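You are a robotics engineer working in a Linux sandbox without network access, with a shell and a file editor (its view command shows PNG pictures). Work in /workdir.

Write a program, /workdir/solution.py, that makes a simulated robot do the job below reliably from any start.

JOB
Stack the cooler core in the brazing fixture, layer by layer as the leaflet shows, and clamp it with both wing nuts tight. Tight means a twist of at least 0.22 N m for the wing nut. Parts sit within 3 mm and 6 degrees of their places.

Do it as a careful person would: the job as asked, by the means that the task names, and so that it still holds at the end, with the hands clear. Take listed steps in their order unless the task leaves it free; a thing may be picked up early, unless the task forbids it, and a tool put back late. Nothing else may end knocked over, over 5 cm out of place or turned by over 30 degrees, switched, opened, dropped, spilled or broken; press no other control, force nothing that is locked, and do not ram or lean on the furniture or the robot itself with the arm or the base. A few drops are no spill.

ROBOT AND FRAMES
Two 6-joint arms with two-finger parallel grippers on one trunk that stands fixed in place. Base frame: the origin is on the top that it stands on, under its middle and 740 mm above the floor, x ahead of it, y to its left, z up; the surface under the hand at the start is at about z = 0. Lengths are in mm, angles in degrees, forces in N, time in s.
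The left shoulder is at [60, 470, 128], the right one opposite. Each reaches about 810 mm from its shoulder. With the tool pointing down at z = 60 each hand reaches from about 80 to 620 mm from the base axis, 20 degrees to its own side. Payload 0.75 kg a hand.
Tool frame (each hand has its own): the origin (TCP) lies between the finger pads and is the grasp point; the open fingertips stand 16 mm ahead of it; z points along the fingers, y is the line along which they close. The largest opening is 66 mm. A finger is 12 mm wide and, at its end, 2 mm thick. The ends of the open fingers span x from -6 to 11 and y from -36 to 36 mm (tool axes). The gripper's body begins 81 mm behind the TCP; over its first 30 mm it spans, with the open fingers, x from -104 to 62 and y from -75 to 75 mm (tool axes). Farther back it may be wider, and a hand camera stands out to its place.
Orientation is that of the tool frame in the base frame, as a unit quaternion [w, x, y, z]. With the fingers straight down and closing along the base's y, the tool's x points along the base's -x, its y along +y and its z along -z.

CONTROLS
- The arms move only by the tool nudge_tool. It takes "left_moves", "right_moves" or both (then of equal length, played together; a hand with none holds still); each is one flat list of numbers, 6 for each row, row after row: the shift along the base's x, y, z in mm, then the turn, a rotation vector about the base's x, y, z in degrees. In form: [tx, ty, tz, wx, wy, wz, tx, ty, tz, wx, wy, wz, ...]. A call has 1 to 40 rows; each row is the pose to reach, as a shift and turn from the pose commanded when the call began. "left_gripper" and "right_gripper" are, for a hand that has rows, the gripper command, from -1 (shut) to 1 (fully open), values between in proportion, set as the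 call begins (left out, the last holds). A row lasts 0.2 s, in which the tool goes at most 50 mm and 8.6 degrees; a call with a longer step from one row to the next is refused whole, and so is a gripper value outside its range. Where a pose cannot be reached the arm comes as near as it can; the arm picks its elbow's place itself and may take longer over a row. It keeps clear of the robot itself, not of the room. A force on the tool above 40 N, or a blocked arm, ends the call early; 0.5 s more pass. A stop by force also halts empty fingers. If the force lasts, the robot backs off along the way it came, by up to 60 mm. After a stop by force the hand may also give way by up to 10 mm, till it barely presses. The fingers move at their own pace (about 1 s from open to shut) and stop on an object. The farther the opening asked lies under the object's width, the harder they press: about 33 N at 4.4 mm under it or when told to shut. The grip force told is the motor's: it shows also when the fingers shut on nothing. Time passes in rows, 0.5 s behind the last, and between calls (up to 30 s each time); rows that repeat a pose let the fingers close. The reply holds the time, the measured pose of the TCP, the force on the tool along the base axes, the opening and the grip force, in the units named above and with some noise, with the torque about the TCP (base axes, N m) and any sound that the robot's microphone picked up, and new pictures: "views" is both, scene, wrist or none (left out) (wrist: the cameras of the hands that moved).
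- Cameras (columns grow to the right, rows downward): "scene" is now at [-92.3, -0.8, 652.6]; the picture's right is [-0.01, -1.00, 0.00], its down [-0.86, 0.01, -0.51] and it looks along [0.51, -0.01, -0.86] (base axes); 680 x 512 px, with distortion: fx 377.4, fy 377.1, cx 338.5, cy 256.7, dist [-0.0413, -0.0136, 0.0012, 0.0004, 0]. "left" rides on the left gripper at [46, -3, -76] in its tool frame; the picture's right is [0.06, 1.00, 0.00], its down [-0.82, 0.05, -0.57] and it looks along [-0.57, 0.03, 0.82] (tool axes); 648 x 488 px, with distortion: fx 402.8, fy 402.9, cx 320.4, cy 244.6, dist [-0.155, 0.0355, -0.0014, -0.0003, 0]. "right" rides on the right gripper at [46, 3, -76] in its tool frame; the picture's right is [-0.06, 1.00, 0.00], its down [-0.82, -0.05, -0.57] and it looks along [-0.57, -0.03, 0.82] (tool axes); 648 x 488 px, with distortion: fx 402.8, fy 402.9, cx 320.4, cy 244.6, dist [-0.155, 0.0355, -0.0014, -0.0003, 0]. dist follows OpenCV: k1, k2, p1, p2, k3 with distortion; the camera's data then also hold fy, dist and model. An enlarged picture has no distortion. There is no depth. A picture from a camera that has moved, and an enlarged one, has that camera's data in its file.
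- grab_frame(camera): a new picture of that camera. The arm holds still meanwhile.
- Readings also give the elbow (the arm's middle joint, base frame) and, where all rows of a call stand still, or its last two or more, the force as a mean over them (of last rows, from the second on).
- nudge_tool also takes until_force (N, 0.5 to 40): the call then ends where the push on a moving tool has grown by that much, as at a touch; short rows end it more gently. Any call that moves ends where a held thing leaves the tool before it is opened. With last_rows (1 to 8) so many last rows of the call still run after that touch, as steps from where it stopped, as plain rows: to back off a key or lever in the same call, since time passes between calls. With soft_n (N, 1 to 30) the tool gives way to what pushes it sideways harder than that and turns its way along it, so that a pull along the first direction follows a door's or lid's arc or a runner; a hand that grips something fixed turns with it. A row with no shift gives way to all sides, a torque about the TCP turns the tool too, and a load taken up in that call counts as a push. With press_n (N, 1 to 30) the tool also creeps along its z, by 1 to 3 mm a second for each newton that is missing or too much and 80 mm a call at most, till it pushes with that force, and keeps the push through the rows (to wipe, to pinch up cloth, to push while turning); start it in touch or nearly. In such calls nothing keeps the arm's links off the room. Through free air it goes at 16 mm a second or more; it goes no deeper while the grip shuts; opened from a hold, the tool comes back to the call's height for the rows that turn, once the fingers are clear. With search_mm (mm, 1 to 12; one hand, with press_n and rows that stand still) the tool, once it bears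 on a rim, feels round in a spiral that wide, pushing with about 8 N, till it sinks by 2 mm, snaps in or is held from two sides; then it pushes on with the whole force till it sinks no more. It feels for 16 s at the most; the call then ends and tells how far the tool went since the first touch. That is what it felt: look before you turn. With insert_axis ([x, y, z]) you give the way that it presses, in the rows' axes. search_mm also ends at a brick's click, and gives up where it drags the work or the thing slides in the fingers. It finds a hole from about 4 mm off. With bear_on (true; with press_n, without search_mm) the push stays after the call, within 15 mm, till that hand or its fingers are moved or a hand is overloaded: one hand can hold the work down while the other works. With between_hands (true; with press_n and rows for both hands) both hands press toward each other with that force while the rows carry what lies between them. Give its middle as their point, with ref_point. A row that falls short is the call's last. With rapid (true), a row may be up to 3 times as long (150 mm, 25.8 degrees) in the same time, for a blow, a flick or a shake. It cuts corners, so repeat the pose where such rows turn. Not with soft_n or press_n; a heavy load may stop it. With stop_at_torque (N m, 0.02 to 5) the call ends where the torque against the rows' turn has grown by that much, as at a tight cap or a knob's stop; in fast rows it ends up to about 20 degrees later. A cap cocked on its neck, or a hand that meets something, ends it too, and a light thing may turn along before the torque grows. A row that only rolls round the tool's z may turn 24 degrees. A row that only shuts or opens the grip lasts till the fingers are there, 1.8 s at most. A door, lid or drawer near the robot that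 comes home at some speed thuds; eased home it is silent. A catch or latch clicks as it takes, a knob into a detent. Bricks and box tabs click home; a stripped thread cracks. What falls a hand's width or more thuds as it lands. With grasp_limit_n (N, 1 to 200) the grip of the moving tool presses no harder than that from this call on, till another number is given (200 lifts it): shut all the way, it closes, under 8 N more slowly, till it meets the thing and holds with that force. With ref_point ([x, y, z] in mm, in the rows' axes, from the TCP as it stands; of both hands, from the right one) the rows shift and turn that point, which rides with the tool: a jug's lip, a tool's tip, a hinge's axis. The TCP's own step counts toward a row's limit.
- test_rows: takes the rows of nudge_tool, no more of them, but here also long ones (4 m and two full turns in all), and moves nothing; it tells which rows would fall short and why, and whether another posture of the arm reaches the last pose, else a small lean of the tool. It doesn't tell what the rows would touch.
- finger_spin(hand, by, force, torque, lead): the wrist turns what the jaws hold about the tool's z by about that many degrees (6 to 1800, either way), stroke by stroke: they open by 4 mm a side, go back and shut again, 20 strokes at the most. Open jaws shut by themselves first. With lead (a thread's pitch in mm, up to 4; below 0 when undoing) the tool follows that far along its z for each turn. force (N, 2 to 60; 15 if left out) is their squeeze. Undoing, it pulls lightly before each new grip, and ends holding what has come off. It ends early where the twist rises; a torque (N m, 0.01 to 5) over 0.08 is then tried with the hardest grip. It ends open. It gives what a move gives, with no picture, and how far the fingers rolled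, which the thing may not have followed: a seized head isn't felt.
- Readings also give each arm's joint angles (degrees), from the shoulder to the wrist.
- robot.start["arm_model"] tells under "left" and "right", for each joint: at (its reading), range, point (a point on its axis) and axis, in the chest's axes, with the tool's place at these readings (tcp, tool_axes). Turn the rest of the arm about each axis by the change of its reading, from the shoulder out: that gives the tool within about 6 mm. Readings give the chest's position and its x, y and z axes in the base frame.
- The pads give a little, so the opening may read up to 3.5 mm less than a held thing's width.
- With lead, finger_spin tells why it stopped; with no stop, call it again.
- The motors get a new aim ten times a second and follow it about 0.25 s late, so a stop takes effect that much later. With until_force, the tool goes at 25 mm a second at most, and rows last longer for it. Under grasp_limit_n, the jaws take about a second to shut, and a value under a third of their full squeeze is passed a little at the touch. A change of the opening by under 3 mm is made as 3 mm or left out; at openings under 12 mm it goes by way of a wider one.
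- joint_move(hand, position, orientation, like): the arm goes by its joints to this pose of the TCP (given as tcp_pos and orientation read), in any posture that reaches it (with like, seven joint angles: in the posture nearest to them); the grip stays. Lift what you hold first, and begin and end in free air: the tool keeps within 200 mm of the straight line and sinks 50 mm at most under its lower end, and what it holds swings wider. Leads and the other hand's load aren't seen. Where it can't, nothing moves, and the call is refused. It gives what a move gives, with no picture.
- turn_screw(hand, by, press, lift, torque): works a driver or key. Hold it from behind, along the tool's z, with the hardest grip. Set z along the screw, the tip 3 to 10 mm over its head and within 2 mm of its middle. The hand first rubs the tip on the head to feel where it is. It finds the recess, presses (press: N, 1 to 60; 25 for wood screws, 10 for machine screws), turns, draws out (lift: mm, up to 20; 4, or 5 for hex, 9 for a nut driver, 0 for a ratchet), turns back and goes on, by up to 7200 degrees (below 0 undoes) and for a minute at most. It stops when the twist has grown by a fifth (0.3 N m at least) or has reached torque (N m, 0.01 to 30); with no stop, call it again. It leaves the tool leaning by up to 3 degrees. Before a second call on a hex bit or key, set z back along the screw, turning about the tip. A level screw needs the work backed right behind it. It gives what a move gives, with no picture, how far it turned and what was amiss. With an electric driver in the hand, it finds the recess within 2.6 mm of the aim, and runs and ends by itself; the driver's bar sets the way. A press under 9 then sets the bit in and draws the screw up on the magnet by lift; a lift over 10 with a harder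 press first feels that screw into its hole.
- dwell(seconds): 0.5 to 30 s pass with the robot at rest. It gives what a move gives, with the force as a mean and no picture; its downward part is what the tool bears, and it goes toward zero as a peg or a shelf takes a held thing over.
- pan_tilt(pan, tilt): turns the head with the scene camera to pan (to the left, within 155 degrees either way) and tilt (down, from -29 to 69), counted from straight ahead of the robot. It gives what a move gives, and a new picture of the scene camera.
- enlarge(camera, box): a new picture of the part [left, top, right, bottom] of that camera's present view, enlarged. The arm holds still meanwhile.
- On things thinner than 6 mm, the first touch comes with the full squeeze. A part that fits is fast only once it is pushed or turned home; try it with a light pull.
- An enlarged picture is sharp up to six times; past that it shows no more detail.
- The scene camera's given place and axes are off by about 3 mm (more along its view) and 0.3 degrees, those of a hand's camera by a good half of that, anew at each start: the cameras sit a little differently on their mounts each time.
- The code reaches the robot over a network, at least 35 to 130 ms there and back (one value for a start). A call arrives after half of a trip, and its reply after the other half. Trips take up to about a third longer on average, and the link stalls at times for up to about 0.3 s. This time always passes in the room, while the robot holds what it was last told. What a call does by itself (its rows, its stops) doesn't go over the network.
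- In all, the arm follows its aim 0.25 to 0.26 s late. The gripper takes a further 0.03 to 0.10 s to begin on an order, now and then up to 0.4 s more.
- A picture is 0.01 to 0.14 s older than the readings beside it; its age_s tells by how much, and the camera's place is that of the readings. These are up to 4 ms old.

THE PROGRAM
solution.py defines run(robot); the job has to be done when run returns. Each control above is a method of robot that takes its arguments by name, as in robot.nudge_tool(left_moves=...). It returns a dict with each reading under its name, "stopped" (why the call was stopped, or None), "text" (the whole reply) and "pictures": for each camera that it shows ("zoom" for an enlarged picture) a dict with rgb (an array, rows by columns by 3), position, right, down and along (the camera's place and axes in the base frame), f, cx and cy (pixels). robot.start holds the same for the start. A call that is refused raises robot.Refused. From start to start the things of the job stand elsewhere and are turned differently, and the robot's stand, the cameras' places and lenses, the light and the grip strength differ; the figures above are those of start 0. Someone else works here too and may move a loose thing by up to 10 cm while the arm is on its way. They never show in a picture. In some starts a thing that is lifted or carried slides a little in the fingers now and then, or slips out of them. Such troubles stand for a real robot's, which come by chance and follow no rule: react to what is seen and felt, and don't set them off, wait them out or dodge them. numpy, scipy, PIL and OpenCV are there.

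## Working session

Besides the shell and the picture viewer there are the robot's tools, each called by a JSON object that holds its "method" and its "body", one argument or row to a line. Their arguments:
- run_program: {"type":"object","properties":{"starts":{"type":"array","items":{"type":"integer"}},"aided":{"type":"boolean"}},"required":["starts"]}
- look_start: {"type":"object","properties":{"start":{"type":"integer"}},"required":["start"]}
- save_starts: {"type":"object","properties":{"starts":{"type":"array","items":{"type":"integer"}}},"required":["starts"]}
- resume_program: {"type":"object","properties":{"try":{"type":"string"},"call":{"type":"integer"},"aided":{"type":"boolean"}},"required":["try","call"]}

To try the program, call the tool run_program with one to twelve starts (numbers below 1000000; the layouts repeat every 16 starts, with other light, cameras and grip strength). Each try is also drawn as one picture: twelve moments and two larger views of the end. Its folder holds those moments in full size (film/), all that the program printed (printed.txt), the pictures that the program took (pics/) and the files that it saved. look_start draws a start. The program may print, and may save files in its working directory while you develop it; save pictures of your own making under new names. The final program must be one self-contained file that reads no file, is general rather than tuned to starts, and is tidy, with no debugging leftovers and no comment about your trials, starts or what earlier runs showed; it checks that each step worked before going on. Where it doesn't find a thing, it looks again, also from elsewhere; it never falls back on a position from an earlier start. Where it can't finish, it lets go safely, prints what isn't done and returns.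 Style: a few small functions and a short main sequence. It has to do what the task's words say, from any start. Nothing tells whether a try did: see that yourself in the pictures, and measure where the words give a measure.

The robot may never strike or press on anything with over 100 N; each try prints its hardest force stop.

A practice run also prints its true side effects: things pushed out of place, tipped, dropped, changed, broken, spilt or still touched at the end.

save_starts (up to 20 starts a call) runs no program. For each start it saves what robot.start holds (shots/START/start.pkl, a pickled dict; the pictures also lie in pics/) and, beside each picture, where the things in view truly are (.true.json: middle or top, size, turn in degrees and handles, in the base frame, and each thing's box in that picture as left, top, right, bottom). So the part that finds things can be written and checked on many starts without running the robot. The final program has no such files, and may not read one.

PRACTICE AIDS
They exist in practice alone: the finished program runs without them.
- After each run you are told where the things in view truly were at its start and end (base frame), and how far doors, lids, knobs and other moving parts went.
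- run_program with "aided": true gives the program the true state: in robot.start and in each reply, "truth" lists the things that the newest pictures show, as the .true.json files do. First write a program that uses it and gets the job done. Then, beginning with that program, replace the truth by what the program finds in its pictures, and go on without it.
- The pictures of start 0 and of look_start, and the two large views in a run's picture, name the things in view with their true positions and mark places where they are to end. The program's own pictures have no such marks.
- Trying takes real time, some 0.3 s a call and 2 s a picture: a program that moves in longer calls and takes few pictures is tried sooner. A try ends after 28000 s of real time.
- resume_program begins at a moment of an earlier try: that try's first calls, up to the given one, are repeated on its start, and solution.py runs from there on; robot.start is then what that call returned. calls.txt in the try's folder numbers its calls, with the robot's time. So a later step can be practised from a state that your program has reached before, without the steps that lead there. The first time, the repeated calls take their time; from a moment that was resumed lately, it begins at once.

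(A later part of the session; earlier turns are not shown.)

```bash
cd /workdir; cat src/50*.py
```

```text
# ---------------------------------------------------------------- the arms

DOWN = frame(turn=(0, 180, 0))
JOINTS = [0, 1, 3, 4, 5, 6]
WAIST, SHOULDER, ELBOW, ROLL, PITCH, SPIN = range(6)
FULL_GAP = 66.0
SCATTER = np.array([0.06, 0.12, 0.08, 0.08, 0.08, 0.08])


def pointing_down(x, y, z, yaw=0, lean=0):
    return flat(x, y, z, yaw) @ DOWN @ frame(turn=(0, lean, 0))


class Chain:
    """An arm's links, as its model tells them."""

    def __init__(self, model, chest):
        self.zero, self.limits, self.axes = (np.array(model[key])[JOINTS] for key in ('at', 'range', 'axis'))
        self.limits[ELBOW, 0] = 19
        self.axes /= np.linalg.norm(self.axes, axis=1, keepdims=True)
        self.pivots = np.array(model['point'])[JOINTS] + chest
        self.tool = from_axes(model['tool_axes'], np.add(model['tcp'], chest))

    def motion(self, joints):
        """The tool's pose, and its shift and turn along the base's axes for a degree of each joint."""
        pose, axes, pivots = np.eye(4), [], []
        for axis, pivot, angle in zip(self.axes, self.pivots, joints - self.zero):
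            axes.append(pose[:3, :3] @ axis)
            pivots.append(apply(pose, pivot))
            link = frame(turn=axis * angle)
            link[:3, 3] = pivot - link[:3, :3] @ pivot
            pose = pose @ link
        pose = pose @ self.tool
        return pose, np.c_[np.radians(np.cross(axes, pose[:3, 3] - pivots)), axes].T

    def pose(self, joints):
        return self.motion(joints)[0]

    def solve(self, pose, joints=None):
        """The joints for a pose, next to the given ones or else with the elbow up; None if out of reach."""
        if joints is None:
            bearing = pose[:3, 3] - self.pivots[WAIST]
            joints = np.array([np.degrees(np.arctan2(bearing[1], bearing[0])) * self.axes[WAIST, 2], 10, 80, 0, 80, 0])
            start = self.pose(joints)
            joints[SPIN] = step_between(start, pose)[5] * np.sign(self.axes[SPIN] @ self.tool[:3, 2])
        for _ in range(25):
            now, slopes = self.motion(joints)
            step = np.linalg.solve(slopes.T @ slopes + 1e-4 * np.eye(6), slopes.T @ row_between(now, pose))
            joints = joints + step * min(1, 25 / (np.abs(step).max() + 1e-9))
            if np.abs(step).max() < 1e-3:
                return joints
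        return None


class Arm:
    """One arm with its gripper and camera. Its poses are the true ones, in the head camera's map.

    The errors of its readings are six joint offsets, a shift of its foot and six of the camera's mount.
    A joint rests anywhere between two lags behind its aim, and moves only once the aim has passed one.
    """

    def __init__(self, robot, hand):
        self.robot, self.hand, self.side = robot, hand, 1 if hand == 'left' else -1
        self.chain = Chain(robot.start['arm_model'][hand], robot.start['chest position'])
        self.errors, self.doubt = np.zeros(15), spread(1.5, 1.5, 1.5, 2.5, 2.5, 2, [3] * 3, [1.5] * 3, [0.2] * 3)
        self.lags = np.array([(-0.12, 0.18), (-0.05, 0.55), (0, 0.75), (-0.12, 0.2), (-0.2, 0.15), (-0.15, 0.2)])
        self.held, self.grip = None, None
        self.read(robot.start)
        self.aim = self.joints
        self.mount = inverse(self.chain.tool) @ View(robot.start['pictures'][hand]).pose

    def read(self, reply):
        self.reply, self.gap = reply, reply[f'{self.hand}_finger_gap']
        told = frame(reply[f'{self.hand}_tcp_pos'])
        told[:3, :3] = Rotation.from_quat(np.roll(reply[f'{self.hand}_orientation'], -1)).as_matrix()
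        joints = np.array(reply[f'{self.hand}_joint angles'])[JOINTS]
        pose, slopes = self.chain.motion(joints)
        self.joints = joints + np.linalg.solve(slopes.T @ slopes + np.eye(6), slopes.T @ row_between(pose, told))

    def pose_at(self, joints, errors=None):
        errors = self.errors if errors is None else errors
        return frame(errors[6:9]) @ self.chain.pose(joints + errors[:6])

    @property
    def pose(self):
        return self.pose_at(self.joints)

    def joints_for(self, pose, near=None):
        """The readings at which the tool truly has that pose; None if it can't, with room to spare."""
        joints = self.chain.solve(frame(-self.errors[6:9]) @ pose, None if near is None else near + self.errors[:6])
        if joints is None:
            return None
        joints -= self.errors[:6]
        if near is None:
            joints[SPIN] = (joints[SPIN] + 180) % 360 - 180
        room = np.minimum(joints - self.chain.limits[:, 0], self.chain.limits[:, 1] - joints)
        return joints if (room > (6 if near is None else 1)).all() else None

    def need(self, pose, near=None):
        joints = self.joints_for(pose, near)
        if joints is None:
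            raise Trouble(f'the {self.hand} arm does not reach {pose[:3, 3].round()}')
        return joints

    # ------------------------------------------------------------ moving

    def lags_at(self, joints):
        """How far each joint rests behind its aim after a turn up and down; at the shoulder it grows with the load."""
        load = np.sin(np.radians(joints[SHOULDER] + np.array([11.3, joints[ELBOW]]))) @ (0.61, 0.375)
        return self.lags + np.outer(np.arange(6) == SHOULDER, (0.45, 2.6)) * load

    def send(self, aims, **options):
        """Plays a list of joint aims, one row each. Gives why the robot stopped, or None."""
        for first in range(0, len(aims), 20):
            start, part = self.chain.pose(self.aim), aims[first:first + 20]
            rows = np.concatenate([row_between(start, self.chain.pose(aim)) for aim in part])
            self.read(self.robot.nudge_tool(**{f'{self.hand}_moves': rows.tolist()}, **options))
            self.aim = part[-1]
            if stopped := self.reply['stopped']:
                self.aim = self.joints - self.lags_at(self.joints).mean(1)
                return stopped
        return None

    def jump(self, joints):
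        """Goes by the joints to an aim that is told outright, so that the aim is known again."""
        pose = self.chain.pose(joints)
        self.read(self.robot.joint_move(
            hand=self.hand, position=pose[:3, 3].tolist(), like=np.insert(joints, 2, 0).tolist(),
            orientation=np.roll(Rotation.from_matrix(pose[:3, :3]).as_quat(), 1).tolist()))
        self.aim = joints

    def follow(self, path, free=True, **options):
        """Leads the joints along a path of readings with their lags taken up, then slackens the aim against creep.

        Where the tool moves freely, what is left of the way tells how the lags have changed.
        """
        turns = np.diff(np.vstack([self.joints, path]), axis=0)
        moving = np.abs(turns).sum(0) > 0.04
        edge = np.arange(6), (turns[-2:].sum(0) < 0).astype(int)
        slack = self.lags_at(path[-1]).mean(1)
        lag, taut = self.joints - self.aim, np.where(moving, self.lags_at(path[-1])[edge], slack)
        shares = np.minimum(np.arange(1, len(path) + 1) / np.ceil(len(path) / 3), 1)
        aims = [joints - lag - (taut - lag) * share for joints, share in zip(path, shares)]
        if stopped := self.send(aims + [aims[-1]] * 3 + [path[-1] - slack] * free, **options):
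            raise Trouble(f'the {self.hand} arm was stopped: {stopped}')
        if free:
            left = np.clip(self.joints - path[-1], -1, 1) * moving
            self.lags += 0.25 * left[:, None]
            self.lags[edge] += 0.35 * left

    def line(self, goal, pace):
        """The joints along a straight line to a pose, eased at both ends, with rows of up to pace mm."""
        start, row = self.pose, row_between(self.pose, goal)
        count = int(np.ceil(1.57 * max(np.linalg.norm(row[:3]) / pace, np.linalg.norm(row[3:]) / 7)))
        path = [self.joints]
        for share in eased(count):
            pose = frame(turn=row[3:] * share) @ start
            pose[:3, 3] = start[:3, 3] + row[:3] * share
            path.append(self.need(pose, path[-1]))
        return path[1:]

    def glide(self, goal, pace=25, **options):
        self.follow(self.line(goal, pace), **options)

    def swing(self, start, end):
        """The joints on the way between two postures, never lower than the line between the tool's heights."""
        ends = self.pose_at(start), self.pose_at(end)
        poses = [self.pose_at(start + (end - start) * share) for share in np.linspace(0, 1, 9)]
        rows = np.array([row_between(a, b) for a, b in zip(poses, poses[1:])])
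        size = max(np.linalg.norm(rows[:, :3], axis=1).max() / 40, np.linalg.norm(rows[:, 3:], axis=1).max() / 7)
        path = []
        for share in eased(int(np.ceil(1.57 * 8 * size))):
            joints = start + (end - start) * share
            pose = self.pose_at(joints)
            lack = ends[0][2, 3] * (1 - share) + ends[1][2, 3] * share - pose[2, 3]
            higher = self.joints_for(raised(pose, lack), joints) if lack > 0.1 else None
            path.append(joints if higher is None else higher)
        return path

    def travel(self, goal, **options):
        self.follow(self.swing(self.joints, self.need(goal)), **options)

    def trim(self, goal, within=0.5, rounds=5):
        """Nudges those joints that bring the fingertips nearest to their goal in spite of their scatter."""
        weights = np.array([1, 1, 0.5, 0.6, 0.6, 1])
        for _ in range(rounds):
            error = row_between(self.pose @ frame(TIP), goal @ frame(TIP)) * weights
            if np.linalg.norm(error) < within:
                break
            slopes = self.chain.motion(self.joints + self.errors[:6])[1]
            slopes[:3] += np.radians(np.cross(slopes[3:].T, self.pose[:3, :3] @ TIP)).T
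            slopes *= weights[:, None]
            steps = [np.linalg.lstsq(slopes * moving, error, rcond=None)[0] for moving in product((0, 1), repeat=6)]
            step = min(steps[1:], key=lambda step: np.sum((slopes @ step - error) ** 2)
                       + np.sum((slopes * SCATTER * (np.abs(step) > 1e-6)) ** 2))
            self.follow([self.joints + step])

    def reach(self, goal, pace=25, **options):
        self.glide(goal, pace, **options)
        self.trim(goal)

    def set_gap(self, gap, **options):
        self.send([self.aim] * 2, **self.jaws(gap), **options)

    def jaws(self, gap):
        return {f'{self.hand}_gripper': float(np.clip(2 * gap / FULL_GAP - 1, -1, 1))}

    def park(self):
        joints = self.need(pointing_down(230, 520 * self.side, 260))
        if np.abs(joints - self.joints).max() > 8:
            self.follow(self.swing(self.joints, joints))
            self.jump(self.aim)

    def stretch(self, poses):
        """How far the wrist is from the shoulder at a pose."""
        return np.linalg.norm(poses[..., :3, 3] - 200 * poses[..., :3, 2] - self.chain.pivots[SHOULDER], axis=-1)

    # ------------------------------------------------------------ seeing

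    def camera(self, errors=None):
        """The hand camera's pose in the tool's frame."""
        errors = self.errors if errors is None else errors
        return frame(errors[9:12], errors[12:]) @ self.mount

    def picture(self):
        """A picture from the hand with the fingers masked; the readings are renewed from its place."""
        view = View(self.robot.grab_frame(camera=self.hand)['pictures'][self.hand])
        self.joints = self.chain.solve(view.pose @ inverse(self.mount), self.joints)
        for body in on_jaws(FINGER, self.gap) + on_jaws(KNUCKLE, self.gap):
            view.cover(apply(inverse(self.camera()), body), 5)
        view.pose = self.pose @ self.camera()
        return view

    def hide_in(self, view):
        """Masks the gripper in a view of the head camera."""
        for body in [*on_jaws(FINGER, self.gap), HAND_RAIL, HAND_BODY * (1, 0.35, 1)]:
            view.cover(apply(inverse(view.pose) @ self.pose, body), 6)
        return view

    def first_pictures(self):
        yield self.robot.start['pictures'][self.hand]
        yield self.robot.grab_frame(camera=self.hand)['pictures'][self.hand]

    def find_mount(self, picture):
        """Measures how the camera sits on the gripper from where the fingertips show."""
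        fingers = Shape(*on_jaws(FINGER, self.gap))

        def scene(x):
            return [(fingers, inverse(self.camera(np.r_[np.zeros(9), x])), 1)]
        view, prior = View(picture), self.doubt[9:, 9:]
        view.open[250:] = 0
        fit = Fit([(view, scene)], prior, search(view, scene, prior, (8, 5, 3)))
        if fit.quality() > 0.5:
            self.errors[9:], self.doubt[9:, 9:] = fit.x, fit.covariance + spread([0.15] * 3, [0.02] * 3)
        return fit.quality() > 0.5

    def take_bearings(self, things):
        """Compares a picture with the map and corrects the errors by it. Tells whether they matched."""
        view = self.picture()
        back = inverse(view.pose)
        slopes = np.array([step_between(view.pose, self.pose_at(self.joints, errors) @ self.camera(errors)) / 0.01
                           for errors in self.errors + np.eye(15) / 100]).T
        prior = slopes @ self.doubt @ slopes.T + spread([0.4] * 3, [0.08] * 3)
        marks = [(t.shape, back @ t.pose, 0 if 'fin' in t.kind else 1) for t in things]

        def scene(x):
            undo = inverse(frame(x[:3], x[3:]))
            return [(shape, undo @ pose, weight) for shape, pose, weight in marks]
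        fit = Fit([(view, scene)], prior, search(view, scene, prior))
        if fit.quality() > 0.6:
            gain = self.doubt @ slopes.T @ np.linalg.inv(prior)
            self.errors = self.errors + gain @ fit.x
            self.doubt = self.doubt - gain @ (prior - fit.covariance) @ gain.T
        return fit.quality() > 0.6


def eased(count):
    """Shares of a way, from just past 0 to 1, that begin and end slowly."""
    return (1 - np.cos(np.linspace(0, np.pi, max(count, 1) + 1)[1:])) / 2
```

```bash
cd /workdir; cat src/60*.py src/70*.py
```

```text
# ---------------------------------------------------------------- the bench, and where a hand fits

GRIPS = {  # the fingertips' height above the underside, and the squeeze in N
    'thick plate': (0, 25), 'thin sheet': (-3, 12), 'wide fin': (2, 12), 'narrow fin': (4.5, 12), 'short bar': (2, 20),
    'long bar': (4.5, 25), 'graphite block': (2, 25), 'pressure bar': (2, 200), 'wing nut': (4, 200),
}
TRAVEL_HEIGHT, LOOK_HEIGHT = 140, 30
HALF_TURN = flat(yaw=180)


def lattice(corners, spacing):
    """Points all through a body that is given by its eight corners."""
    points = np.reshape(corners, (2, 2, 2, 3)).astype(float)
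    for axis in range(3):
        ends = np.moveaxis(points, axis, 0)
        count = int(np.linalg.norm(ends[1] - ends[0], axis=-1).max() / spacing[axis]) + 2
        points = np.moveaxis(np.linspace(ends[0], ends[1], count), 0, axis)
    return points.reshape(-1, 3)


FINGER_POINTS = np.vstack([lattice(FINGER, (6, 6, 3)), lattice(KNUCKLE, (7, 7, 30))])
BODY_POINTS = np.vstack([lattice(HAND_CAMERA, (7, 7, 30)), lattice(HAND_BODY, (8, 8, 90))])


class Hold:
    """A way to grip a thing: the tool's pose in its frame, the width between the jaws, and what it costs."""

    def __init__(self, kind, offset, lean, roll=0, crosswise=False):
        self.width = SIZES[kind][not crosswise]
        self.opening = min(self.width + 14, FULL_GAP)
        roll *= np.degrees(np.arcsin(7.5 / self.opening))
        height = (4.3 if roll else GRIPS[kind][0]) + 5.15 * abs(np.sin(np.radians(lean)))
        self.pose = (flat(yaw=90 * crosswise) @ frame((offset, 0, height), (roll, 0, 0))
                     @ pointing_down(0, 0, 0, 0, lean) @ frame(-TIP))
        self.cost = (lean / 10) ** 2 + (offset / (7 if kind == 'pressure bar' else 12)) ** 2 + 6 * bool(roll) + crosswise


def holds(kind, rough):
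    """The holds that suit the fixture, or also rougher ones that only serve to bring a thing nearer; cheapest first."""
    offsets = {'wing nut': [-TIP[0]], 'short bar': [0]}.get(kind, [0, -10, 10, -20, 20])
    leans = range(-40, 41, 5) if rough else [0] if kind == 'wing nut' else range(-25, 26, 5)
    found = [Hold(kind, *choice) for choice in product(offsets, leans, (0, -1, 1) if rough else [0])]
    if rough and kind == 'short bar':
        found += [Hold(kind, offset, lean, crosswise=True) for offset, lean in product((0, -15, 15), leans)]
    return sorted(found, key=lambda hold: hold.cost)


class Bench:
    """The robot, the things of the job, and a map of how high everything stands."""

    def __init__(self, robot):
        self.arms = [Arm(robot, hand) for hand in ('left', 'right')]
        for arm in self.arms:
            arm.park()
            if not any(arm.find_mount(picture) for picture in arm.first_pictures()):
                raise Trouble(f'the {arm.hand} camera does not show its fingers')
        self.head, self.things = Head(robot), []
        views = self.head.tiles()
        self.head.level(views, take_stock(TopView(views), []))
        self.survey(views)
        if 'fixture' in missing(self.things):
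            raise Trouble('the fixture is not to be seen')
        self.fixture = next(thing for thing in self.things if thing.kind == 'fixture')
        self.check_fixture()
        for arm in self.arms:
            self.calibrate(arm)

    def survey(self, views=None):
        """Maps the table anew with both arms out of the way."""
        for arm in self.arms:
            arm.park()
        top = TopView(views or self.head.tiles())
        self.things = take_stock(top, self.things)
        self.unknown = grown(top.tallest_unknown(), 2)
        self.room = cv2.distanceTransform((np.maximum(self.unknown, self.heights()) < 100).astype(np.uint8),
                                          cv2.DIST_L2, 5)

    def close_up(self):
        return self.head.close_up(apply(self.fixture.pose, self.fixture.shape.points))

    def check_fixture(self):
        locate(self.close_up(), self.fixture, spread(1, 1, 0.3, 0.05, 0.05, 0.5), self.stack())

    def calibrate(self, arm):
        """Lets an arm take its bearings from several sides."""
        (x, y), side = self.fixture.pose[:2, 3], arm.side
        matched = 0
        for place in [(x, y + 130 * side, 230, -90 * side, 0), (x + 140, 200 * side, 200, 0, 0),
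                      (x + 30, 330 * side, 180, -90 * side, -15), (x, y + 50 * side, 150, -90 * side, 10),
                      (x + 120, 170 * side, 160, -150 * side, 0), (x + 170, 280 * side, 160, -40 * side, 15)]:
            if arm.joints_for(pointing_down(*place)) is not None:
                arm.travel(pointing_down(*place))
                matched += arm.take_bearings(self.landmarks())
        arm.park()
        if matched < 3:
            raise Trouble(f'the {arm.hand} arm did not find its bearings')

    def landmarks(self):
        return [thing for thing in self.things if thing.sure]

    def stack(self):
        return [thing for thing in self.things if thing.stacked]

    def loose(self, kind):
        return [thing for thing in self.things if thing.kind == kind and not thing.stacked]

    def heights(self, without=None):
        """The map of the robot and the known things; the stack is left out, as the fingers only meet its sides."""
        bodies = [post(x, y, ring) for x, y, rings in ROBOT for ring in rings]
        for thing in self.things:
            if thing is not without and not thing.stacked:
                bodies += [apply(thing.pose, body) for body in thing.shape.bodies]
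        heights = np.zeros(MAP_SIZE, np.float32)
        for body in sorted(bodies, key=lambda body: body[:, 2].max()):
            paint(heights, body, body[:, 2].max())
        return grown(heights, 2)

    def hover(self, arm, pose):
        """The nearest pose at travelling height, within reach, where the hand has room to turn."""
        shifts = np.array([(x, y, TRAVEL_HEIGHT - pose[2, 3]) for x, y in product(range(-200, 201, 10), repeat=2)])
        poses = np.repeat(pose[None], len(shifts), 0)
        poses[:, :3, 3] += shifts
        fine = (arm.stretch(poses) < 590) & (self.room[cells(poses[:, :3, 3] - 90 * pose[:3, 2])] > 135)
        return poses[np.argmin(np.linalg.norm(shifts, axis=1) + 1e3 * ~fine)]

    def effort(self, arm, hold, place, rise, heights):
        """What it costs an arm to come down on a place, the last part straight; inf if it can't."""
        pose = place @ hold.pose
        high = raised(pose, rise)
        if max(arm.stretch(pose), arm.stretch(high)) > 603:
            return np.inf
        hover = self.hover(arm, high)
        postures = [arm.joints_for(p) for p in (pose, high, hover)]
        if any(joints is None for joints in postures) or np.ptp(postures, axis=0).max() > 100:
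            return np.inf
        hand = np.vstack([*on_jaws(FINGER_POINTS, hold.opening), BODY_POINTS])
        way = [apply(high, hand) + share * (hover - high)[:3, 3] for share in np.linspace(0, 1, 6)]
        points = np.vstack([apply(pose, hand), *way])
        known, unknown = ((ground[cells(points)] > np.maximum(points[:, 2] - 3, 0)).sum()
                          for ground in (heights, self.unknown))
        straight = max(0, 45 - min(joints[ELBOW] for joints in postures[:2])) / 15
        return straight ** 2 + 30 * (known > 0) + known + 4 * (unknown > 0) + unknown / 50

    def plan(self, thing, start, goal, rise, rough=False):
        """The cheapest way to carry a thing between two poses: (cost, arm, hold, start, goal)."""
        best, heights = (np.inf, None, None, None, None), self.heights(without=thing)

        def easier_way_round(arm, hold, pose, rise):
            return min(((self.effort(arm, hold, place, rise, heights), place) for place in (pose, pose @ HALF_TURN)),
                       key=lambda entry: entry[0])
        for hold, arm in product(holds(thing.kind, rough), self.arms):
            if hold.cost < best[0]:
                taking, taken = easier_way_round(arm, hold, start, LOOK_HEIGHT)
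                if hold.cost + taking < best[0]:
                    leaving, left = easier_way_round(arm, hold, goal, rise)
                    if hold.cost + taking + leaving < best[0]:
                        best = hold.cost + taking + leaving, arm, hold, taken, left
        return best

    def free_spots(self, thing):
        """Bare places on the table for a thing, those that both arms reach best coming first."""
        taken = grown(np.uint8(np.maximum(self.unknown, self.heights(without=thing)) > 0), 16)
        outline = lattice(block(*thing.size), (10, 10, 99))
        spots = [flat(x, y, 0, yaw) for x, y, yaw in product(range(140, 480, 20), range(-300, 301, 20), (0, 45, 90, 135))]
        spots = [spot for spot in spots if not taken[cells(apply(spot, outline))].any()]
        return sorted(spots, key=lambda spot: max(arm.stretch(spot @ DOWN) for arm in self.arms))


# ---------------------------------------------------------------- taking, carrying and leaving things

def approach(bench, arm, pose):
    """Brings a hand to travelling height near a pose, with the other arm out of the way."""
    for other in bench.arms:
        if other is not arm:
            other.park()
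    arm.travel(bench.hover(arm, pose))


def lower(arm, goal, pace=8, **options):
    """Goes down to a pose, and makes sure that nothing holds the hand back."""
    for limit in (12, 3.5):
        arm.glide(goal, pace, **options)
        short = arm.pose[2, 3] - goal[2, 3]
        if short > limit:
            raise Trouble(f'the {arm.hand} hand met something {short:.0f} mm too early')
        if short < 3.5:
            return


def rise(bench, arm, height):
    """Goes straight up as far as the arm reaches, to that height at most, and then to travelling height."""
    for lift in np.arange(height - arm.pose[2, 3], 3, -5):
        if arm.joints_for(raised(arm.pose, lift), arm.joints) is not None:
            arm.glide(raised(arm.pose, lift), 15)
            break
    arm.glide(bench.hover(arm, arm.pose))


def look_at(bench, arm, thing, hold):
    """Brings the open hand close over a thing, and gives the thing as the hand's camera sees it."""
    approach(bench, arm, raised(thing.pose @ hold.pose, LOOK_HEIGHT))
    arm.take_bearings(bench.landmarks())
    seen, others = Thing(thing.kind, thing.pose), [other for other in bench.things if other is not thing]
    for _ in range(3):
        aimed = seen.pose
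        lower(arm, raised(aimed @ hold.pose, LOOK_HEIGHT), 25, **arm.jaws(FULL_GAP))
        if locate(arm.picture(), seen, spread(4, 4, 1 if thing.sure else 3, 0.3, 0.3, 3), others) is None:
            raise Trouble(f'the {thing.kind} is not where it was')
        if np.abs(step_between(aimed, seen.pose)[[0, 1, 5]]).max() < 4:
            break
    return seen


def sort_plates(bench):
    """Tells the thick plates from the thin sheets by how high their tops lie on the rack."""
    plates, tops = [thing for thing in bench.things if not thing.sure], []
    for plate in plates:
        _, arm, hold, plate.pose, _ = bench.plan(plate, plate.pose, plate.pose, LOOK_HEIGHT)
        if arm is None:
            raise Trouble('no arm reaches one of the plates')
        seen = look_at(bench, arm, plate, hold)
        tops.append(seen.pose[2, 3] + seen.size[2])
        plate.pose = flat(*seen.pose[:2, 3], RACK_TOP, yaw_of(seen.pose))
        rise(bench, arm, 0)
    for kind, k in zip(sorted(plate.kind for plate in plates), np.argsort(tops)[::-1]):
        plates[k].kind, plates[k].sure = kind, True


def take(bench, arm, thing, hold):
    """Grips a thing and lifts it."""
    seen = look_at(bench, arm, thing, hold)
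    goal = seen.pose @ hold.pose
    arm.glide(raised(goal, 18), **arm.jaws(hold.opening))
    lower(arm, goal)
    arm.trim(goal, rounds=3)
    arm.set_gap(0, grasp_limit_n=GRIPS[thing.kind][1])
    if not -6 < arm.gap - hold.width < 2:
        raise Trouble(f'the jaws closed to {arm.gap:.0f} mm on the {thing.kind}')
    arm.held, arm.grip = thing, inverse(arm.pose) @ seen.pose
    arm.grip[1, 3] = inverse(hold.pose)[1, 3]
    rise(bench, arm, goal[2, 3] + LOOK_HEIGHT)


def check_grip(arm):
    """Measures by the hand's camera how the held thing sits in the fingers. Gives the view and the doubt left."""
    thing, view = arm.held, arm.picture()
    thing.pose = arm.pose @ arm.grip
    doubt = locate(view, thing, spread(2, 1 + 1.5 * (thing.kind == 'narrow fin'), 1.5, 0.7, 2, 0.7), must_tell=[0])
    if doubt is None:
        raise Trouble(f'the {thing.kind} does not show between the fingers')
    arm.grip = inverse(arm.pose) @ thing.pose
    return view, doubt


def check_aim(bench, arm):
    """Measures the held thing against the fixture: a long one from the head, a short one from the hand."""
    view, doubt = check_grip(arm)
    thing, error = arm.held, spread([0.8] * 3, [0.15] * 3)
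    if thing.size[0] > 100:
        locate(arm.hide_in(bench.close_up()), thing, doubt + error)
    else:
        seen = Thing('fixture', bench.fixture.pose)
        locate(view, seen, error, [thing, *bench.stack()])
        thing.pose = bench.fixture.pose @ inverse(seen.pose) @ thing.pose
    if thing.kind == 'narrow fin':
        thing.pose = frame(-arm.grip[1, 3] * arm.pose[:3, 1]) @ thing.pose
    arm.grip = inverse(arm.pose) @ thing.pose


def let_go(bench, arm, height):
    """Opens the fingers a little and draws the hand away upward."""
    arm.held.pose = arm.pose @ arm.grip
    arm.set_gap(arm.gap + 11)
    arm.held = None
    rise(bench, arm, height)


def set_down(bench, arm, spot):
    """Leaves the held thing on the table or the rack."""
    thing, goal = arm.held, spot @ inverse(arm.grip)
    approach(bench, arm, raised(goal, LOOK_HEIGHT))
    lower(arm, raised(goal, LOOK_HEIGHT), 25)
    lower(arm, raised(goal, 3))
    arm.glide(goal, free=False)
    let_go(bench, arm, goal[2, 3] + LOOK_HEIGHT)
    thing.pose = flat(*thing.pose[:2, 3], spot[2, 3], yaw_of(thing.pose))


def fetch(bench, kind, goal, clearance):
    """Takes the handiest thing of a kind in a grip that suits the goal, by way of a free spot if no arm reaches both.

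    Gives the arm, and the goal turned the way round that suits it.
    """
    if not bench.loose(kind):
        raise Trouble(f'no {kind} is to be seen')
    plans = [(*bench.plan(thing, thing.pose, goal, clearance), thing, False) for thing in bench.loose(kind)]
    if min(plan[0] for plan in plans) > 5 and kind != 'thin sheet':
        for thing in bench.loose(kind):
            for spot in bench.free_spots(thing)[:40:5]:
                cost, *rest = bench.plan(thing, thing.pose, spot, LOOK_HEIGHT, rough=True)
                plans.append((cost + 4 + bench.plan(thing, spot, goal, clearance)[0], *rest, thing, True))
    cost, arm, hold, start, end, thing, relay = min(plans, key=lambda plan: plan[0])
    if cost == np.inf:
        raise Trouble(f'no arm can bring the {kind} to its place')
    thing.pose = thing.home = start
    take(bench, arm, thing, hold)
    if not relay:
        return arm, end
    set_down(bench, arm, end)
    return fetch(bench, kind, goal, clearance)


# ---------------------------------------------------------------- the stack

def plain(kind):
    return [(kind, [(0, 0, 3), (0, 0, 0)])]


def fin_layer(fin, bar, axis, place):
    """One bar, the fin slid up to it, and the other bar let down along the studs or pins into the room that is left."""
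    def way(*points):
        return [(*np.multiply(axis, along), height) for along, height in points]
    return [(bar, way((place - 0.5, 3), (place - 0.5, 0))),
            (fin, way((-5.6, 2), (3, 1))),
            (bar, way((1.2 - place, 14), (-1.5 - place, 13), (-1.5 - place, 0)))]


WIDE, NARROW = fin_layer('wide fin', 'short bar', (1, 0), 75), fin_layer('narrow fin', 'long bar', (0, 1), 22)
LAYERS = [plain('thick plate'), WIDE, plain('thin sheet'), NARROW, plain('thin sheet'), WIDE, plain('thick plate'),
          plain('graphite block'), plain('pressure bar')]


def line_up(bench, arm, pose):
    """Brings the held thing to a pose just over the studs, and makes sure by the cameras that it is there."""
    approach(bench, arm, pose @ inverse(arm.grip))
    check_grip(arm)
    arm.reach(pose @ inverse(arm.grip))
    for _ in range(3):
        check_aim(bench, arm)
        error = step_between(pose, arm.pose @ arm.grip)
        arm.trim(pose @ inverse(arm.grip))
        if np.abs(error[[0, 1, 5]] * (1, 1, 1.5)).max() < 1.2:
            return
    raise Trouble(f'the {arm.held.kind} does not come to rest over its place')


def stack_part(bench, kind, way, level, crowded):
    """Brings a part and lowers it, along points of the fixture's frame, onto the layer whose top is at that level."""
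    x, y, _ = way[0]
    planned = bench.fixture.pose @ flat(x, y, level + 4)
    arm, entry = fetch(bench, kind, planned, STUD_TOP + 1 - level)
    thing, turn = arm.held, inverse(planned) @ entry
    line_up(bench, arm, raised(entry, STUD_TOP + 1 - level))
    tips = apply(inverse(arm.grip), FINGER[[0, 4]])[:, 2].min()
    lowest = max(0, 0.7 + 10 * crowded - tips)
    poses = [bench.fixture.pose @ flat(x, y, level + max(z, lowest)) @ turn @ inverse(arm.grip) for x, y, z in way]
    lower(arm, poses[0])
    arm.trim(poses[0], rounds=3)
    for pose in poses[1:]:
        lower(arm, pose, 3, free=False)
    let_go(bench, arm, STUD_TOP + 25)
    x, y, _ = way[-1]
    thing.pose, thing.stacked = bench.fixture.pose @ flat(x, y, level), True
    locate(arm.hide_in(bench.close_up()), thing, spread(2, 2, 1, 1, 1, 1.5), bench.stack() + [bench.fixture])


def stack_core(bench):
    """Stacks the layers in their order, and gives the level of the top."""
    if bench.fixture.pose[0, 1] < 0:
        bench.fixture.pose = bench.fixture.pose @ HALF_TURN
    sort_plates(bench)
    level = BASE_TOP
    for layer in LAYERS:
        for count, (kind, way) in enumerate(layer):
            stack_part(bench, kind, way, level, crowded=layer is NARROW and count > 0)
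        level += SIZES[kind][2]
    return level
```

```bash
cd /workdir; cat dev/dbg.py dev/x3.py dev/build.py dev/ed.py dev/m.py dev/e9.py dev/u.py; ls runs | tail -8; ls runs/012_start7; cat runs/012_start7/trace.txt | tail -30
```

```text
import pickle as _pk, time as _tm, traceback as _tb, sys as _sys
np.set_printoptions(precision=1,suppress=True,linewidth=200)
_LOG=[]; _N=[0]; _B=[None]; _OUT=[]
def _p(*a):
    _OUT.append(' '.join(map(str,a)))
    with open('trace.txt','a') as f: f.write(_OUT[-1]+'\n')
def _strip(r):
    r=dict(r)
    if 'pictures' in r: r['pictures']={c:{k:(cv2.imencode('.jpg',v,[1,97,cv2.IMWRITE_JPEG_SAMPLING_FACTOR,cv2.IMWRITE_JPEG_SAMPLING_FACTOR_444])[1] if k=='rgb' else v) for k,v in p.items()} for c,p in r['pictures'].items()}
    return r
class _Rec:
    def __init__(s,robot): s.r=robot; s.start=robot.start; s.Refused=robot.Refused; _LOG.append(('start',{},_strip(robot.start),{}))
    def __getattr__(s,n):
        def f(**k):
            try: r=getattr(s.r,n)(**k)
            except s.Refused as e: _LOG.append((n,k,{'refused':str(e)},{})); _p('REFUSED',n,e); raise
            _LOG.append((n,k,_strip(r),{}))
            extra=[l for l in r.get('text','').split('\n') if l and 'joints allow' not in l and not l.startswith(('time','left_','right_','chest','head pan','pictures','Pictures')) and n not in('enlarge','grab_frame','pan_tilt')]
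            if r.get('stopped') or extra: _p('  @%d'%(len(_LOG)-1),n,'stopped:',r.get('stopped'),'|'.join(extra)[:300])
            return r
        return f
def _draw(view,scene,x,spacing=6):
    im=view.image.copy(); im=np.clip(255*(im/255)**.7,0,255); im[view.open==0]*=(1,.8,.8); im=im.astype(np.uint8)
    p,n,_,o=expected_edges(view,scene,x,spacing)
    if len(p):
        e,c=view.nearest_edges(p,n,2)
        for u,ee,cc in zip(p,e,c): cv2.circle(im,tuple(np.round(u*16).astype(int)),11,(0,255,0) if abs(ee)<1.2 and cc>.4 else (255,0,0),-1,cv2.LINE_AA,4)
    return im
_fit0=Fit.__init__
def _fit(self,shots,prior,*a,**k):
    _fit0(self,shots,prior,*a,**k)
    f=_sys._getframe(1); who=f.f_code.co_name
    if who in('sharpen','level'): return
    if who=='locate': who=f.f_back.f_code.co_name+('/head' if shots[0][0].size[0]>660 else '/hand')+' '+f.f_locals['thing'].kind
    _N[0]+=1
    _p('  fit %d @%d %s q %.2f/%d s %.2f x'%(_N[0],len(_LOG)-1,who,self.quality(),len(self.owner),self.support([0,1])),self.x)
    cv2.imwrite('fit%03d.jpg'%_N[0],np.hstack([cv2.resize(_draw(v,s,self.x),(648,488)) for v,s in shots])[:,:,::-1],[1,85])
Fit.__init__=_fit
def _traced(owner,name,before=None,after=None):
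    fn=globals()[name] if owner is None else getattr(owner,name)
    def g(*a,**k):
        if before: before(*a,**k)
        r=fn(*a,**k)
        if after: after(r,*a,**k)
        return r
    if owner is None: globals()[name]=g
    else: setattr(owner,name,g)
def _at(): return '@%d t%.0f'%(len(_LOG)-1,[l[2]['time'] for l in _LOG if 'time' in l[2]][-1])
def _save(b,tag):
    D=dict(things=[dict(t.__dict__) for t in b.things],arms=[{k:(b.things.index(v) if k=='held' and v is not None else v) for k,v in a.__dict__.items() if k not in('robot','chain','reply')} for a in b.arms],
      rest={k:v for k,v in b.__dict__.items() if k not in('things','arms','head','fixture','unknown','room','robot')},unknown=b.unknown.astype(np.uint8),room=np.minimum(b.room,255).astype(np.uint8),corr=b.head.correction,whole={k:v for k,v in b.head.whole.__dict__.items() if k not in('image','open')},start=_LOG[0][2])
    import zlib; open('state_%s_%d.z'%(tag,len(_LOG)-1),'wb').write(zlib.compress(_pk.dumps(D),1))
def _restore(robot,D):
    from types import SimpleNamespace as NS
    b=Bench.__new__(Bench); b.__dict__.update(D['rest']); b.robot=robot; b.things=[]
    for d in D['things']: t=Thing(d['kind'],d['pose']); t.__dict__.update(d); b.things.append(t)
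    b.fixture=[t for t in b.things if t.kind=='fixture'][0]; b.unknown=D['unknown'].astype(np.float32); b.room=D['room'].astype(np.float32); b.arms=[]
    for d in D['arms']:
        a=Arm.__new__(Arm); a.__dict__.update(d); a.robot=robot; a.chain=Chain(D['start']['arm_model'][a.hand],D['start']['chest position']); a.held=None if a.held is None else b.things[a.held]; b.arms.append(a)
    b.head=Head.__new__(Head); b.head.robot=robot; b.head.correction=D['corr']; b.head.whole=View.__new__(View); b.head.whole.__dict__.update(D['whole']); _B[0]=b
    return b
def _tip(arm,goal): return row_between(goal@frame(TIP),arm.pose@frame(TIP))
_traced(Bench,'survey',lambda b,*a:_B.__setitem__(0,b),lambda r,b,*a:_p('survey',_at(),'missing',missing(b.things)))
_traced(None,'stack_part',lambda b,kind,*a,**k:(_p('==',kind,_at()),_save(b,kind.replace(' ',''))))
_traced(None,'take',lambda b,arm,t,h:_p(' take',arm.hand,t.kind,t.pose[:3,3],'yaw %.0f hold'%yaw_of(t.pose),(h.pose@frame(TIP))[:3,3],'lean %.0f'%np.degrees(np.arccos(-h.pose[2,2])),_at()),lambda r,b,arm,t,h:_p(' took gap',arm.gap,'force',arm.reply[arm.hand+'_grasp_force'],_at()))
_traced(None,'look_at',None,lambda r,b,arm,t,h:_p('  top %.1f'%(r.pose[2,3]+r.size[2])))
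_traced(None,'lower',None,lambda r,arm,goal,*a,**k:_p('  lower z%.0f'%(goal@frame(TIP))[2,3],_tip(arm,goal),'@%d'%(len(_LOG)-1)))
_traced(Arm,'trim',None,lambda r,arm,goal,*a,**k:_p('  trim z%.0f'%(goal@frame(TIP))[2,3],_tip(arm,goal),'@%d'%(len(_LOG)-1)))
def _wrap(fn):
    def run(robot):
        t=_tm.time()
        try: fn(_Rec(robot))
        except Exception: _p(_tb.format_exc()); print(_tb.format_exc()[-600:])
        finally:
            _pk.dump(_LOG,open('log.pkl','wb')); print('calls',len(_LOG),'real %.0f s'%(_tm.time()-t))
            if _B[0] is not None: _save(_B[0],'end')
    return run
def _exp(robot):
    bench=Bench(robot)
    try: stack_core(bench)
    finally:
        for arm in bench.arms:
            if arm.held is None: arm.park()
run=_wrap(_exp)
import glob,sys
src=''.join(open(f).read() for f in sorted(glob.glob('/workdir/src/*.py')))
open('/workdir/dev/sol.py','w').write(src)
if len(sys.argv)>1:
    extra=''.join('\n\n'+open('/workdir/dev/'+n+'.py').read() for n in sys.argv[1:] if n!='final')
    open('/workdir/solution.py','w').write(src.rstrip()+'\n'+extra)
print(src.count('\n'),'lines')
def sub(fn,a,b):
    import glob
    fn=glob.glob('/workdir/src/%s*.py'%fn)[0] if not fn.endswith('.py') else fn
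    s=open(fn).read(); assert s.count(a)==1,(fn,a,s.count(a)); open(fn,'w').write(s.replace(a,b))
import sys,glob
from u import *
d=sorted(glob.glob('/workdir/runs/%s*'%sys.argv[1]))[0]
ims=[]
for a in sys.argv[2:]:
    if a[0]=='p':
        f=glob.glob(d+'/pics/%03d_*.png'%int(a[1:]))[0]; im=cv2.imread(f); ims.append(cv2.resize(np.clip(255*(im/255)**.7,0,255).astype(np.uint8),(648,488)))
    else: ims.append(cv2.imread(d+'/fit%03d.jpg'%int(a)))
mont(ims,min(len(ims),2 if len(ims)<5 else 3),rgb=False,scale=1 if len(ims)<5 else .75)
from d import *
import zlib
def state(run,tag):
    f=sorted(glob.glob('/workdir/runs/%s*/state_%s*.z'%(run,tag)),key=lambda f:int(f.split('_')[-1][:-2]))[0]
    return pickle.loads(zlib.decompress(open(f,'rb').read()))
if __name__=='__main__':
  ims=[]
  for run in('011_start7','011_start0'):
    L=load(run); D=state(run,'thick')
    Z=[View(pic(r['pictures']['zoom'])) for n,k,r,_ in L if n=='enlarge'][:10]
    for v in Z: v.pose=D['corr']@v.pose
    top=TopView(Z[:6])
    for v in Z[6:]:
        t=min([t for t in D['things'] if t['kind'] in ON_RACK],key=lambda t:np.linalg.norm(v.pixels(apply(inverse(v.pose),t['pose'][:3,3]))-(340,256)))
        place=(*t['pose'][:2,3],yaw_of(t['pose'])); out=[]
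        for k in ON_RACK:
            u=Thing(k,top.settle(k,place)); out.append(sharpen([v],u))
            if run[-1]=='7': ims.append(draw(v,lambda x:[(u.shape,inverse(v.pose)@u.pose,1)],np.zeros(1),spacing=9)[130:380])
        print(run,np.round(place),t['kind'],out)
  mont(ims,2)
import numpy as np, cv2, pickle, glob, sys
from scipy.spatial.transform import Rotation as Rot
np.set_printoptions(precision=2,suppress=True,linewidth=200)
def load(run):
    d=sorted(glob.glob(f'/workdir/runs/{run}*'))[0] if not run.startswith('/') else run
    L=pickle.load(open(d+'/log.pkl','rb'))
    return L
def pic(p):
    p=dict(p); p['rgb']=cv2.imdecode(p['rgb'],cv2.IMREAD_COLOR); return p
def mont(ims,cols,fn='/workdir/v.png',scale=1,rgb=True):
    h=max(i.shape[0] for i in ims); w=max(i.shape[1] for i in ims)
    rows=(len(ims)+cols-1)//cols; M=np.zeros((rows*h,cols*w,3),np.uint8)
    for k,i in enumerate(ims):
        if i.ndim==2: i=np.dstack([i]*3)
        M[k//cols*h:k//cols*h+i.shape[0],k%cols*w:k%cols*w+i.shape[1]]=i
    if scale!=1: M=cv2.resize(M,None,fx=scale,fy=scale,interpolation=cv2.INTER_AREA)
    cv2.imwrite(fn,M[:,:,::-1] if rgb else M)
def plot(panels,fn='/workdir/v.png',W=1200,H=200):
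    M=np.full((H*len(panels),W,3),255,np.uint8); cols=[(200,0,0),(0,120,255),(0,160,0),(160,0,160),(0,0,0)]
    for k,ys in enumerate(panels):
        lo=min(np.min(y) for y in ys); hi=max(np.max(y) for y in ys)+1e-9
        for y,c in zip(ys,cols):
            P=np.c_[60+np.arange(len(y))*(W-70)/max(1,len(y)-1),k*H+H-12-(np.array(y)-lo)/(hi-lo)*(H-24)].astype(np.int32)
            cv2.polylines(M,[P],False,c,1,cv2.LINE_AA)
            for p in P: cv2.circle(M,tuple(p),2,c,-1)
        cv2.putText(M,'%.2f'%hi,(0,k*H+16),0,.45,(0,0,0)); cv2.putText(M,'%.2f'%lo,(0,k*H+H-8),0,.45,(0,0,0)); cv2.line(M,(0,k*H),(W,k*H),(0,0,0))
    cv2.imwrite(fn,M)
008_start21
009_start3
010_start3
010_start4
011_start0
011_start7
012_start0
012_start7
calls.txt
film
film.png
fit001.jpg
fit002.jpg
fit003.jpg
fit004.jpg
fit005.jpg
fit006.jpg
fit007.jpg
fit008.jpg
fit009.jpg
fit010.jpg
fit011.jpg
fit012.jpg
fit013.jpg
fit014.jpg
fit015.jpg
fit016.jpg
fit017.jpg
fit018.jpg
fit019.jpg
fit020.jpg
fit021.jpg
fit022.jpg
fit023.jpg
fit024.jpg
fit025.jpg
fit026.jpg
fit027.jpg
fit028.jpg
log.pkl
pics
printed.txt
solution.py
state_end_106.z
state_thickplate_74.z
trace.txt
  top 16.3
  lower z12 [-0.3  0.1 -1.2 -0.1  0.   0. ] @80
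  trim z12 [ 0.2  0.2  0.2 -0.1  0.   0. ] @83
 took gap 53.5 force 25.9 @86 t177
  fit 26 @90 check_grip/hand thick plate q 0.99/144 s 0.98 x [-0.1 -0.1 -0.7  0.  -0.8 -0.1]
  trim z100 [-1.1 -0.4  2.2  0.1  0.2  0.1] @96
  fit 27 @97 check_grip/hand thick plate q 0.99/144 s 0.96 x [ 0.5  0.1 -0.1  0.1  0.2  0.1]
  fit 28 @98 check_aim/head thick plate q 1.00/180 s 1.00 x [ 0.   0.3 -0.2 -0.2  0.3 -0.2]
  trim z100 [ 0.2  0.4  1.7  1.  -0.  -0. ] @103
Traceback (most recent call last):
  File "solution.py", line 1337, in run
    try: fn(_Rec(robot))
         ~~^^^^^^^^^^^^^
  File "solution.py", line 1347, in _exp
    try: stack_core(bench)
         ~~~~~~~~~~^^^^^^^
  File "solution.py", line 1261, in stack_core
    stack_part(bench, kind, way, level, crowded=layer is NARROW and count > 0)
    ~~~~~~~~~~^^^^^^^^^^^^^^^^^^^^^^^^^^^^^^^^^^^^^^^^^^^^^^^^^^^^^^^^^^^^^^^^
  File "solution.py", line 1308, in g
    r=fn(*a,**k)
  File "solution.py", line 1243, in stack_part
    lower(arm, poses[0])
    ~~~~~^^^^^^^^^^^^^^^
  File "solution.py", line 1308, in g
    r=fn(*a,**k)
  File "solution.py", line 1071, in lower
    raise Trouble(f'the {arm.hand} hand met something {short:.0f} mm too early')
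<run_path>.Trouble: the right hand met something 5 mm too early
```

```bash
cd /workdir; tail -25 runs/012_start0/trace.txt; tail -8 runs/012_start0/calls.txt | cut -c1-300;  tail -8 runs/012_start7/calls.txt | cut -c1-400
```

```text
         ~~^^^^^^^^^^^^^
  File "solution.py", line 1347, in _exp
    try: stack_core(bench)
         ~~~~~~~~~~^^^^^^^
  File "solution.py", line 1261, in stack_core
    stack_part(bench, kind, way, level, crowded=layer is NARROW and count > 0)
    ~~~~~~~~~~^^^^^^^^^^^^^^^^^^^^^^^^^^^^^^^^^^^^^^^^^^^^^^^^^^^^^^^^^^^^^^^^
  File "solution.py", line 1308, in g
    r=fn(*a,**k)
  File "solution.py", line 1239, in stack_part
    line_up(bench, arm, raised(entry, STUD_TOP + 1 - level))
    ~~~~~~~^^^^^^^^^^^^^^^^^^^^^^^^^^^^^^^^^^^^^^^^^^^^^^^^^
  File "solution.py", line 1221, in line_up
    approach(bench, arm, pose @ inverse(arm.grip))
    ~~~~~~~~^^^^^^^^^^^^^^^^^^^^^^^^^^^^^^^^^^^^^^
  File "solution.py", line 1062, in approach
    arm.travel(bench.hover(arm, pose))
    ~~~~~~~~~~^^^^^^^^^^^^^^^^^^^^^^^^
  File "solution.py", line 785, in travel
    self.follow(self.swing(self.joints, self.need(goal)), **options)
    ~~~~~~~~~~~^^^^^^^^^^^^^^^^^^^^^^^^^^^^^^^^^^^^^^^^^^^^^^^^^^^^^
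  File "solution.py", line 749, in follow
    raise Trouble(f'the {self.hand} arm was stopped: {stopped}')
<run_path>.Trouble: the right arm was stopped: stopped in row 13 (right hand): the held thing left the tool; the commanded pose is now the measured one

78 167.0 s nudge_tool
79 168.6 s nudge_tool
80 170.3 s nudge_tool
81 171.9 s nudge_tool
82 174.2 s nudge_tool
83 176.9 s nudge_tool
84 181.6 s nudge_tool
85 185.7 s nudge_tool
99 200.5 s nudge_tool
100 202.1 s nudge_tool
101 203.7 s nudge_tool
102 205.3 s nudge_tool
103 206.9 s nudge_tool
104 211.5 s nudge_tool
105 212.3 s nudge_tool
106 213.9 s nudge_tool
```

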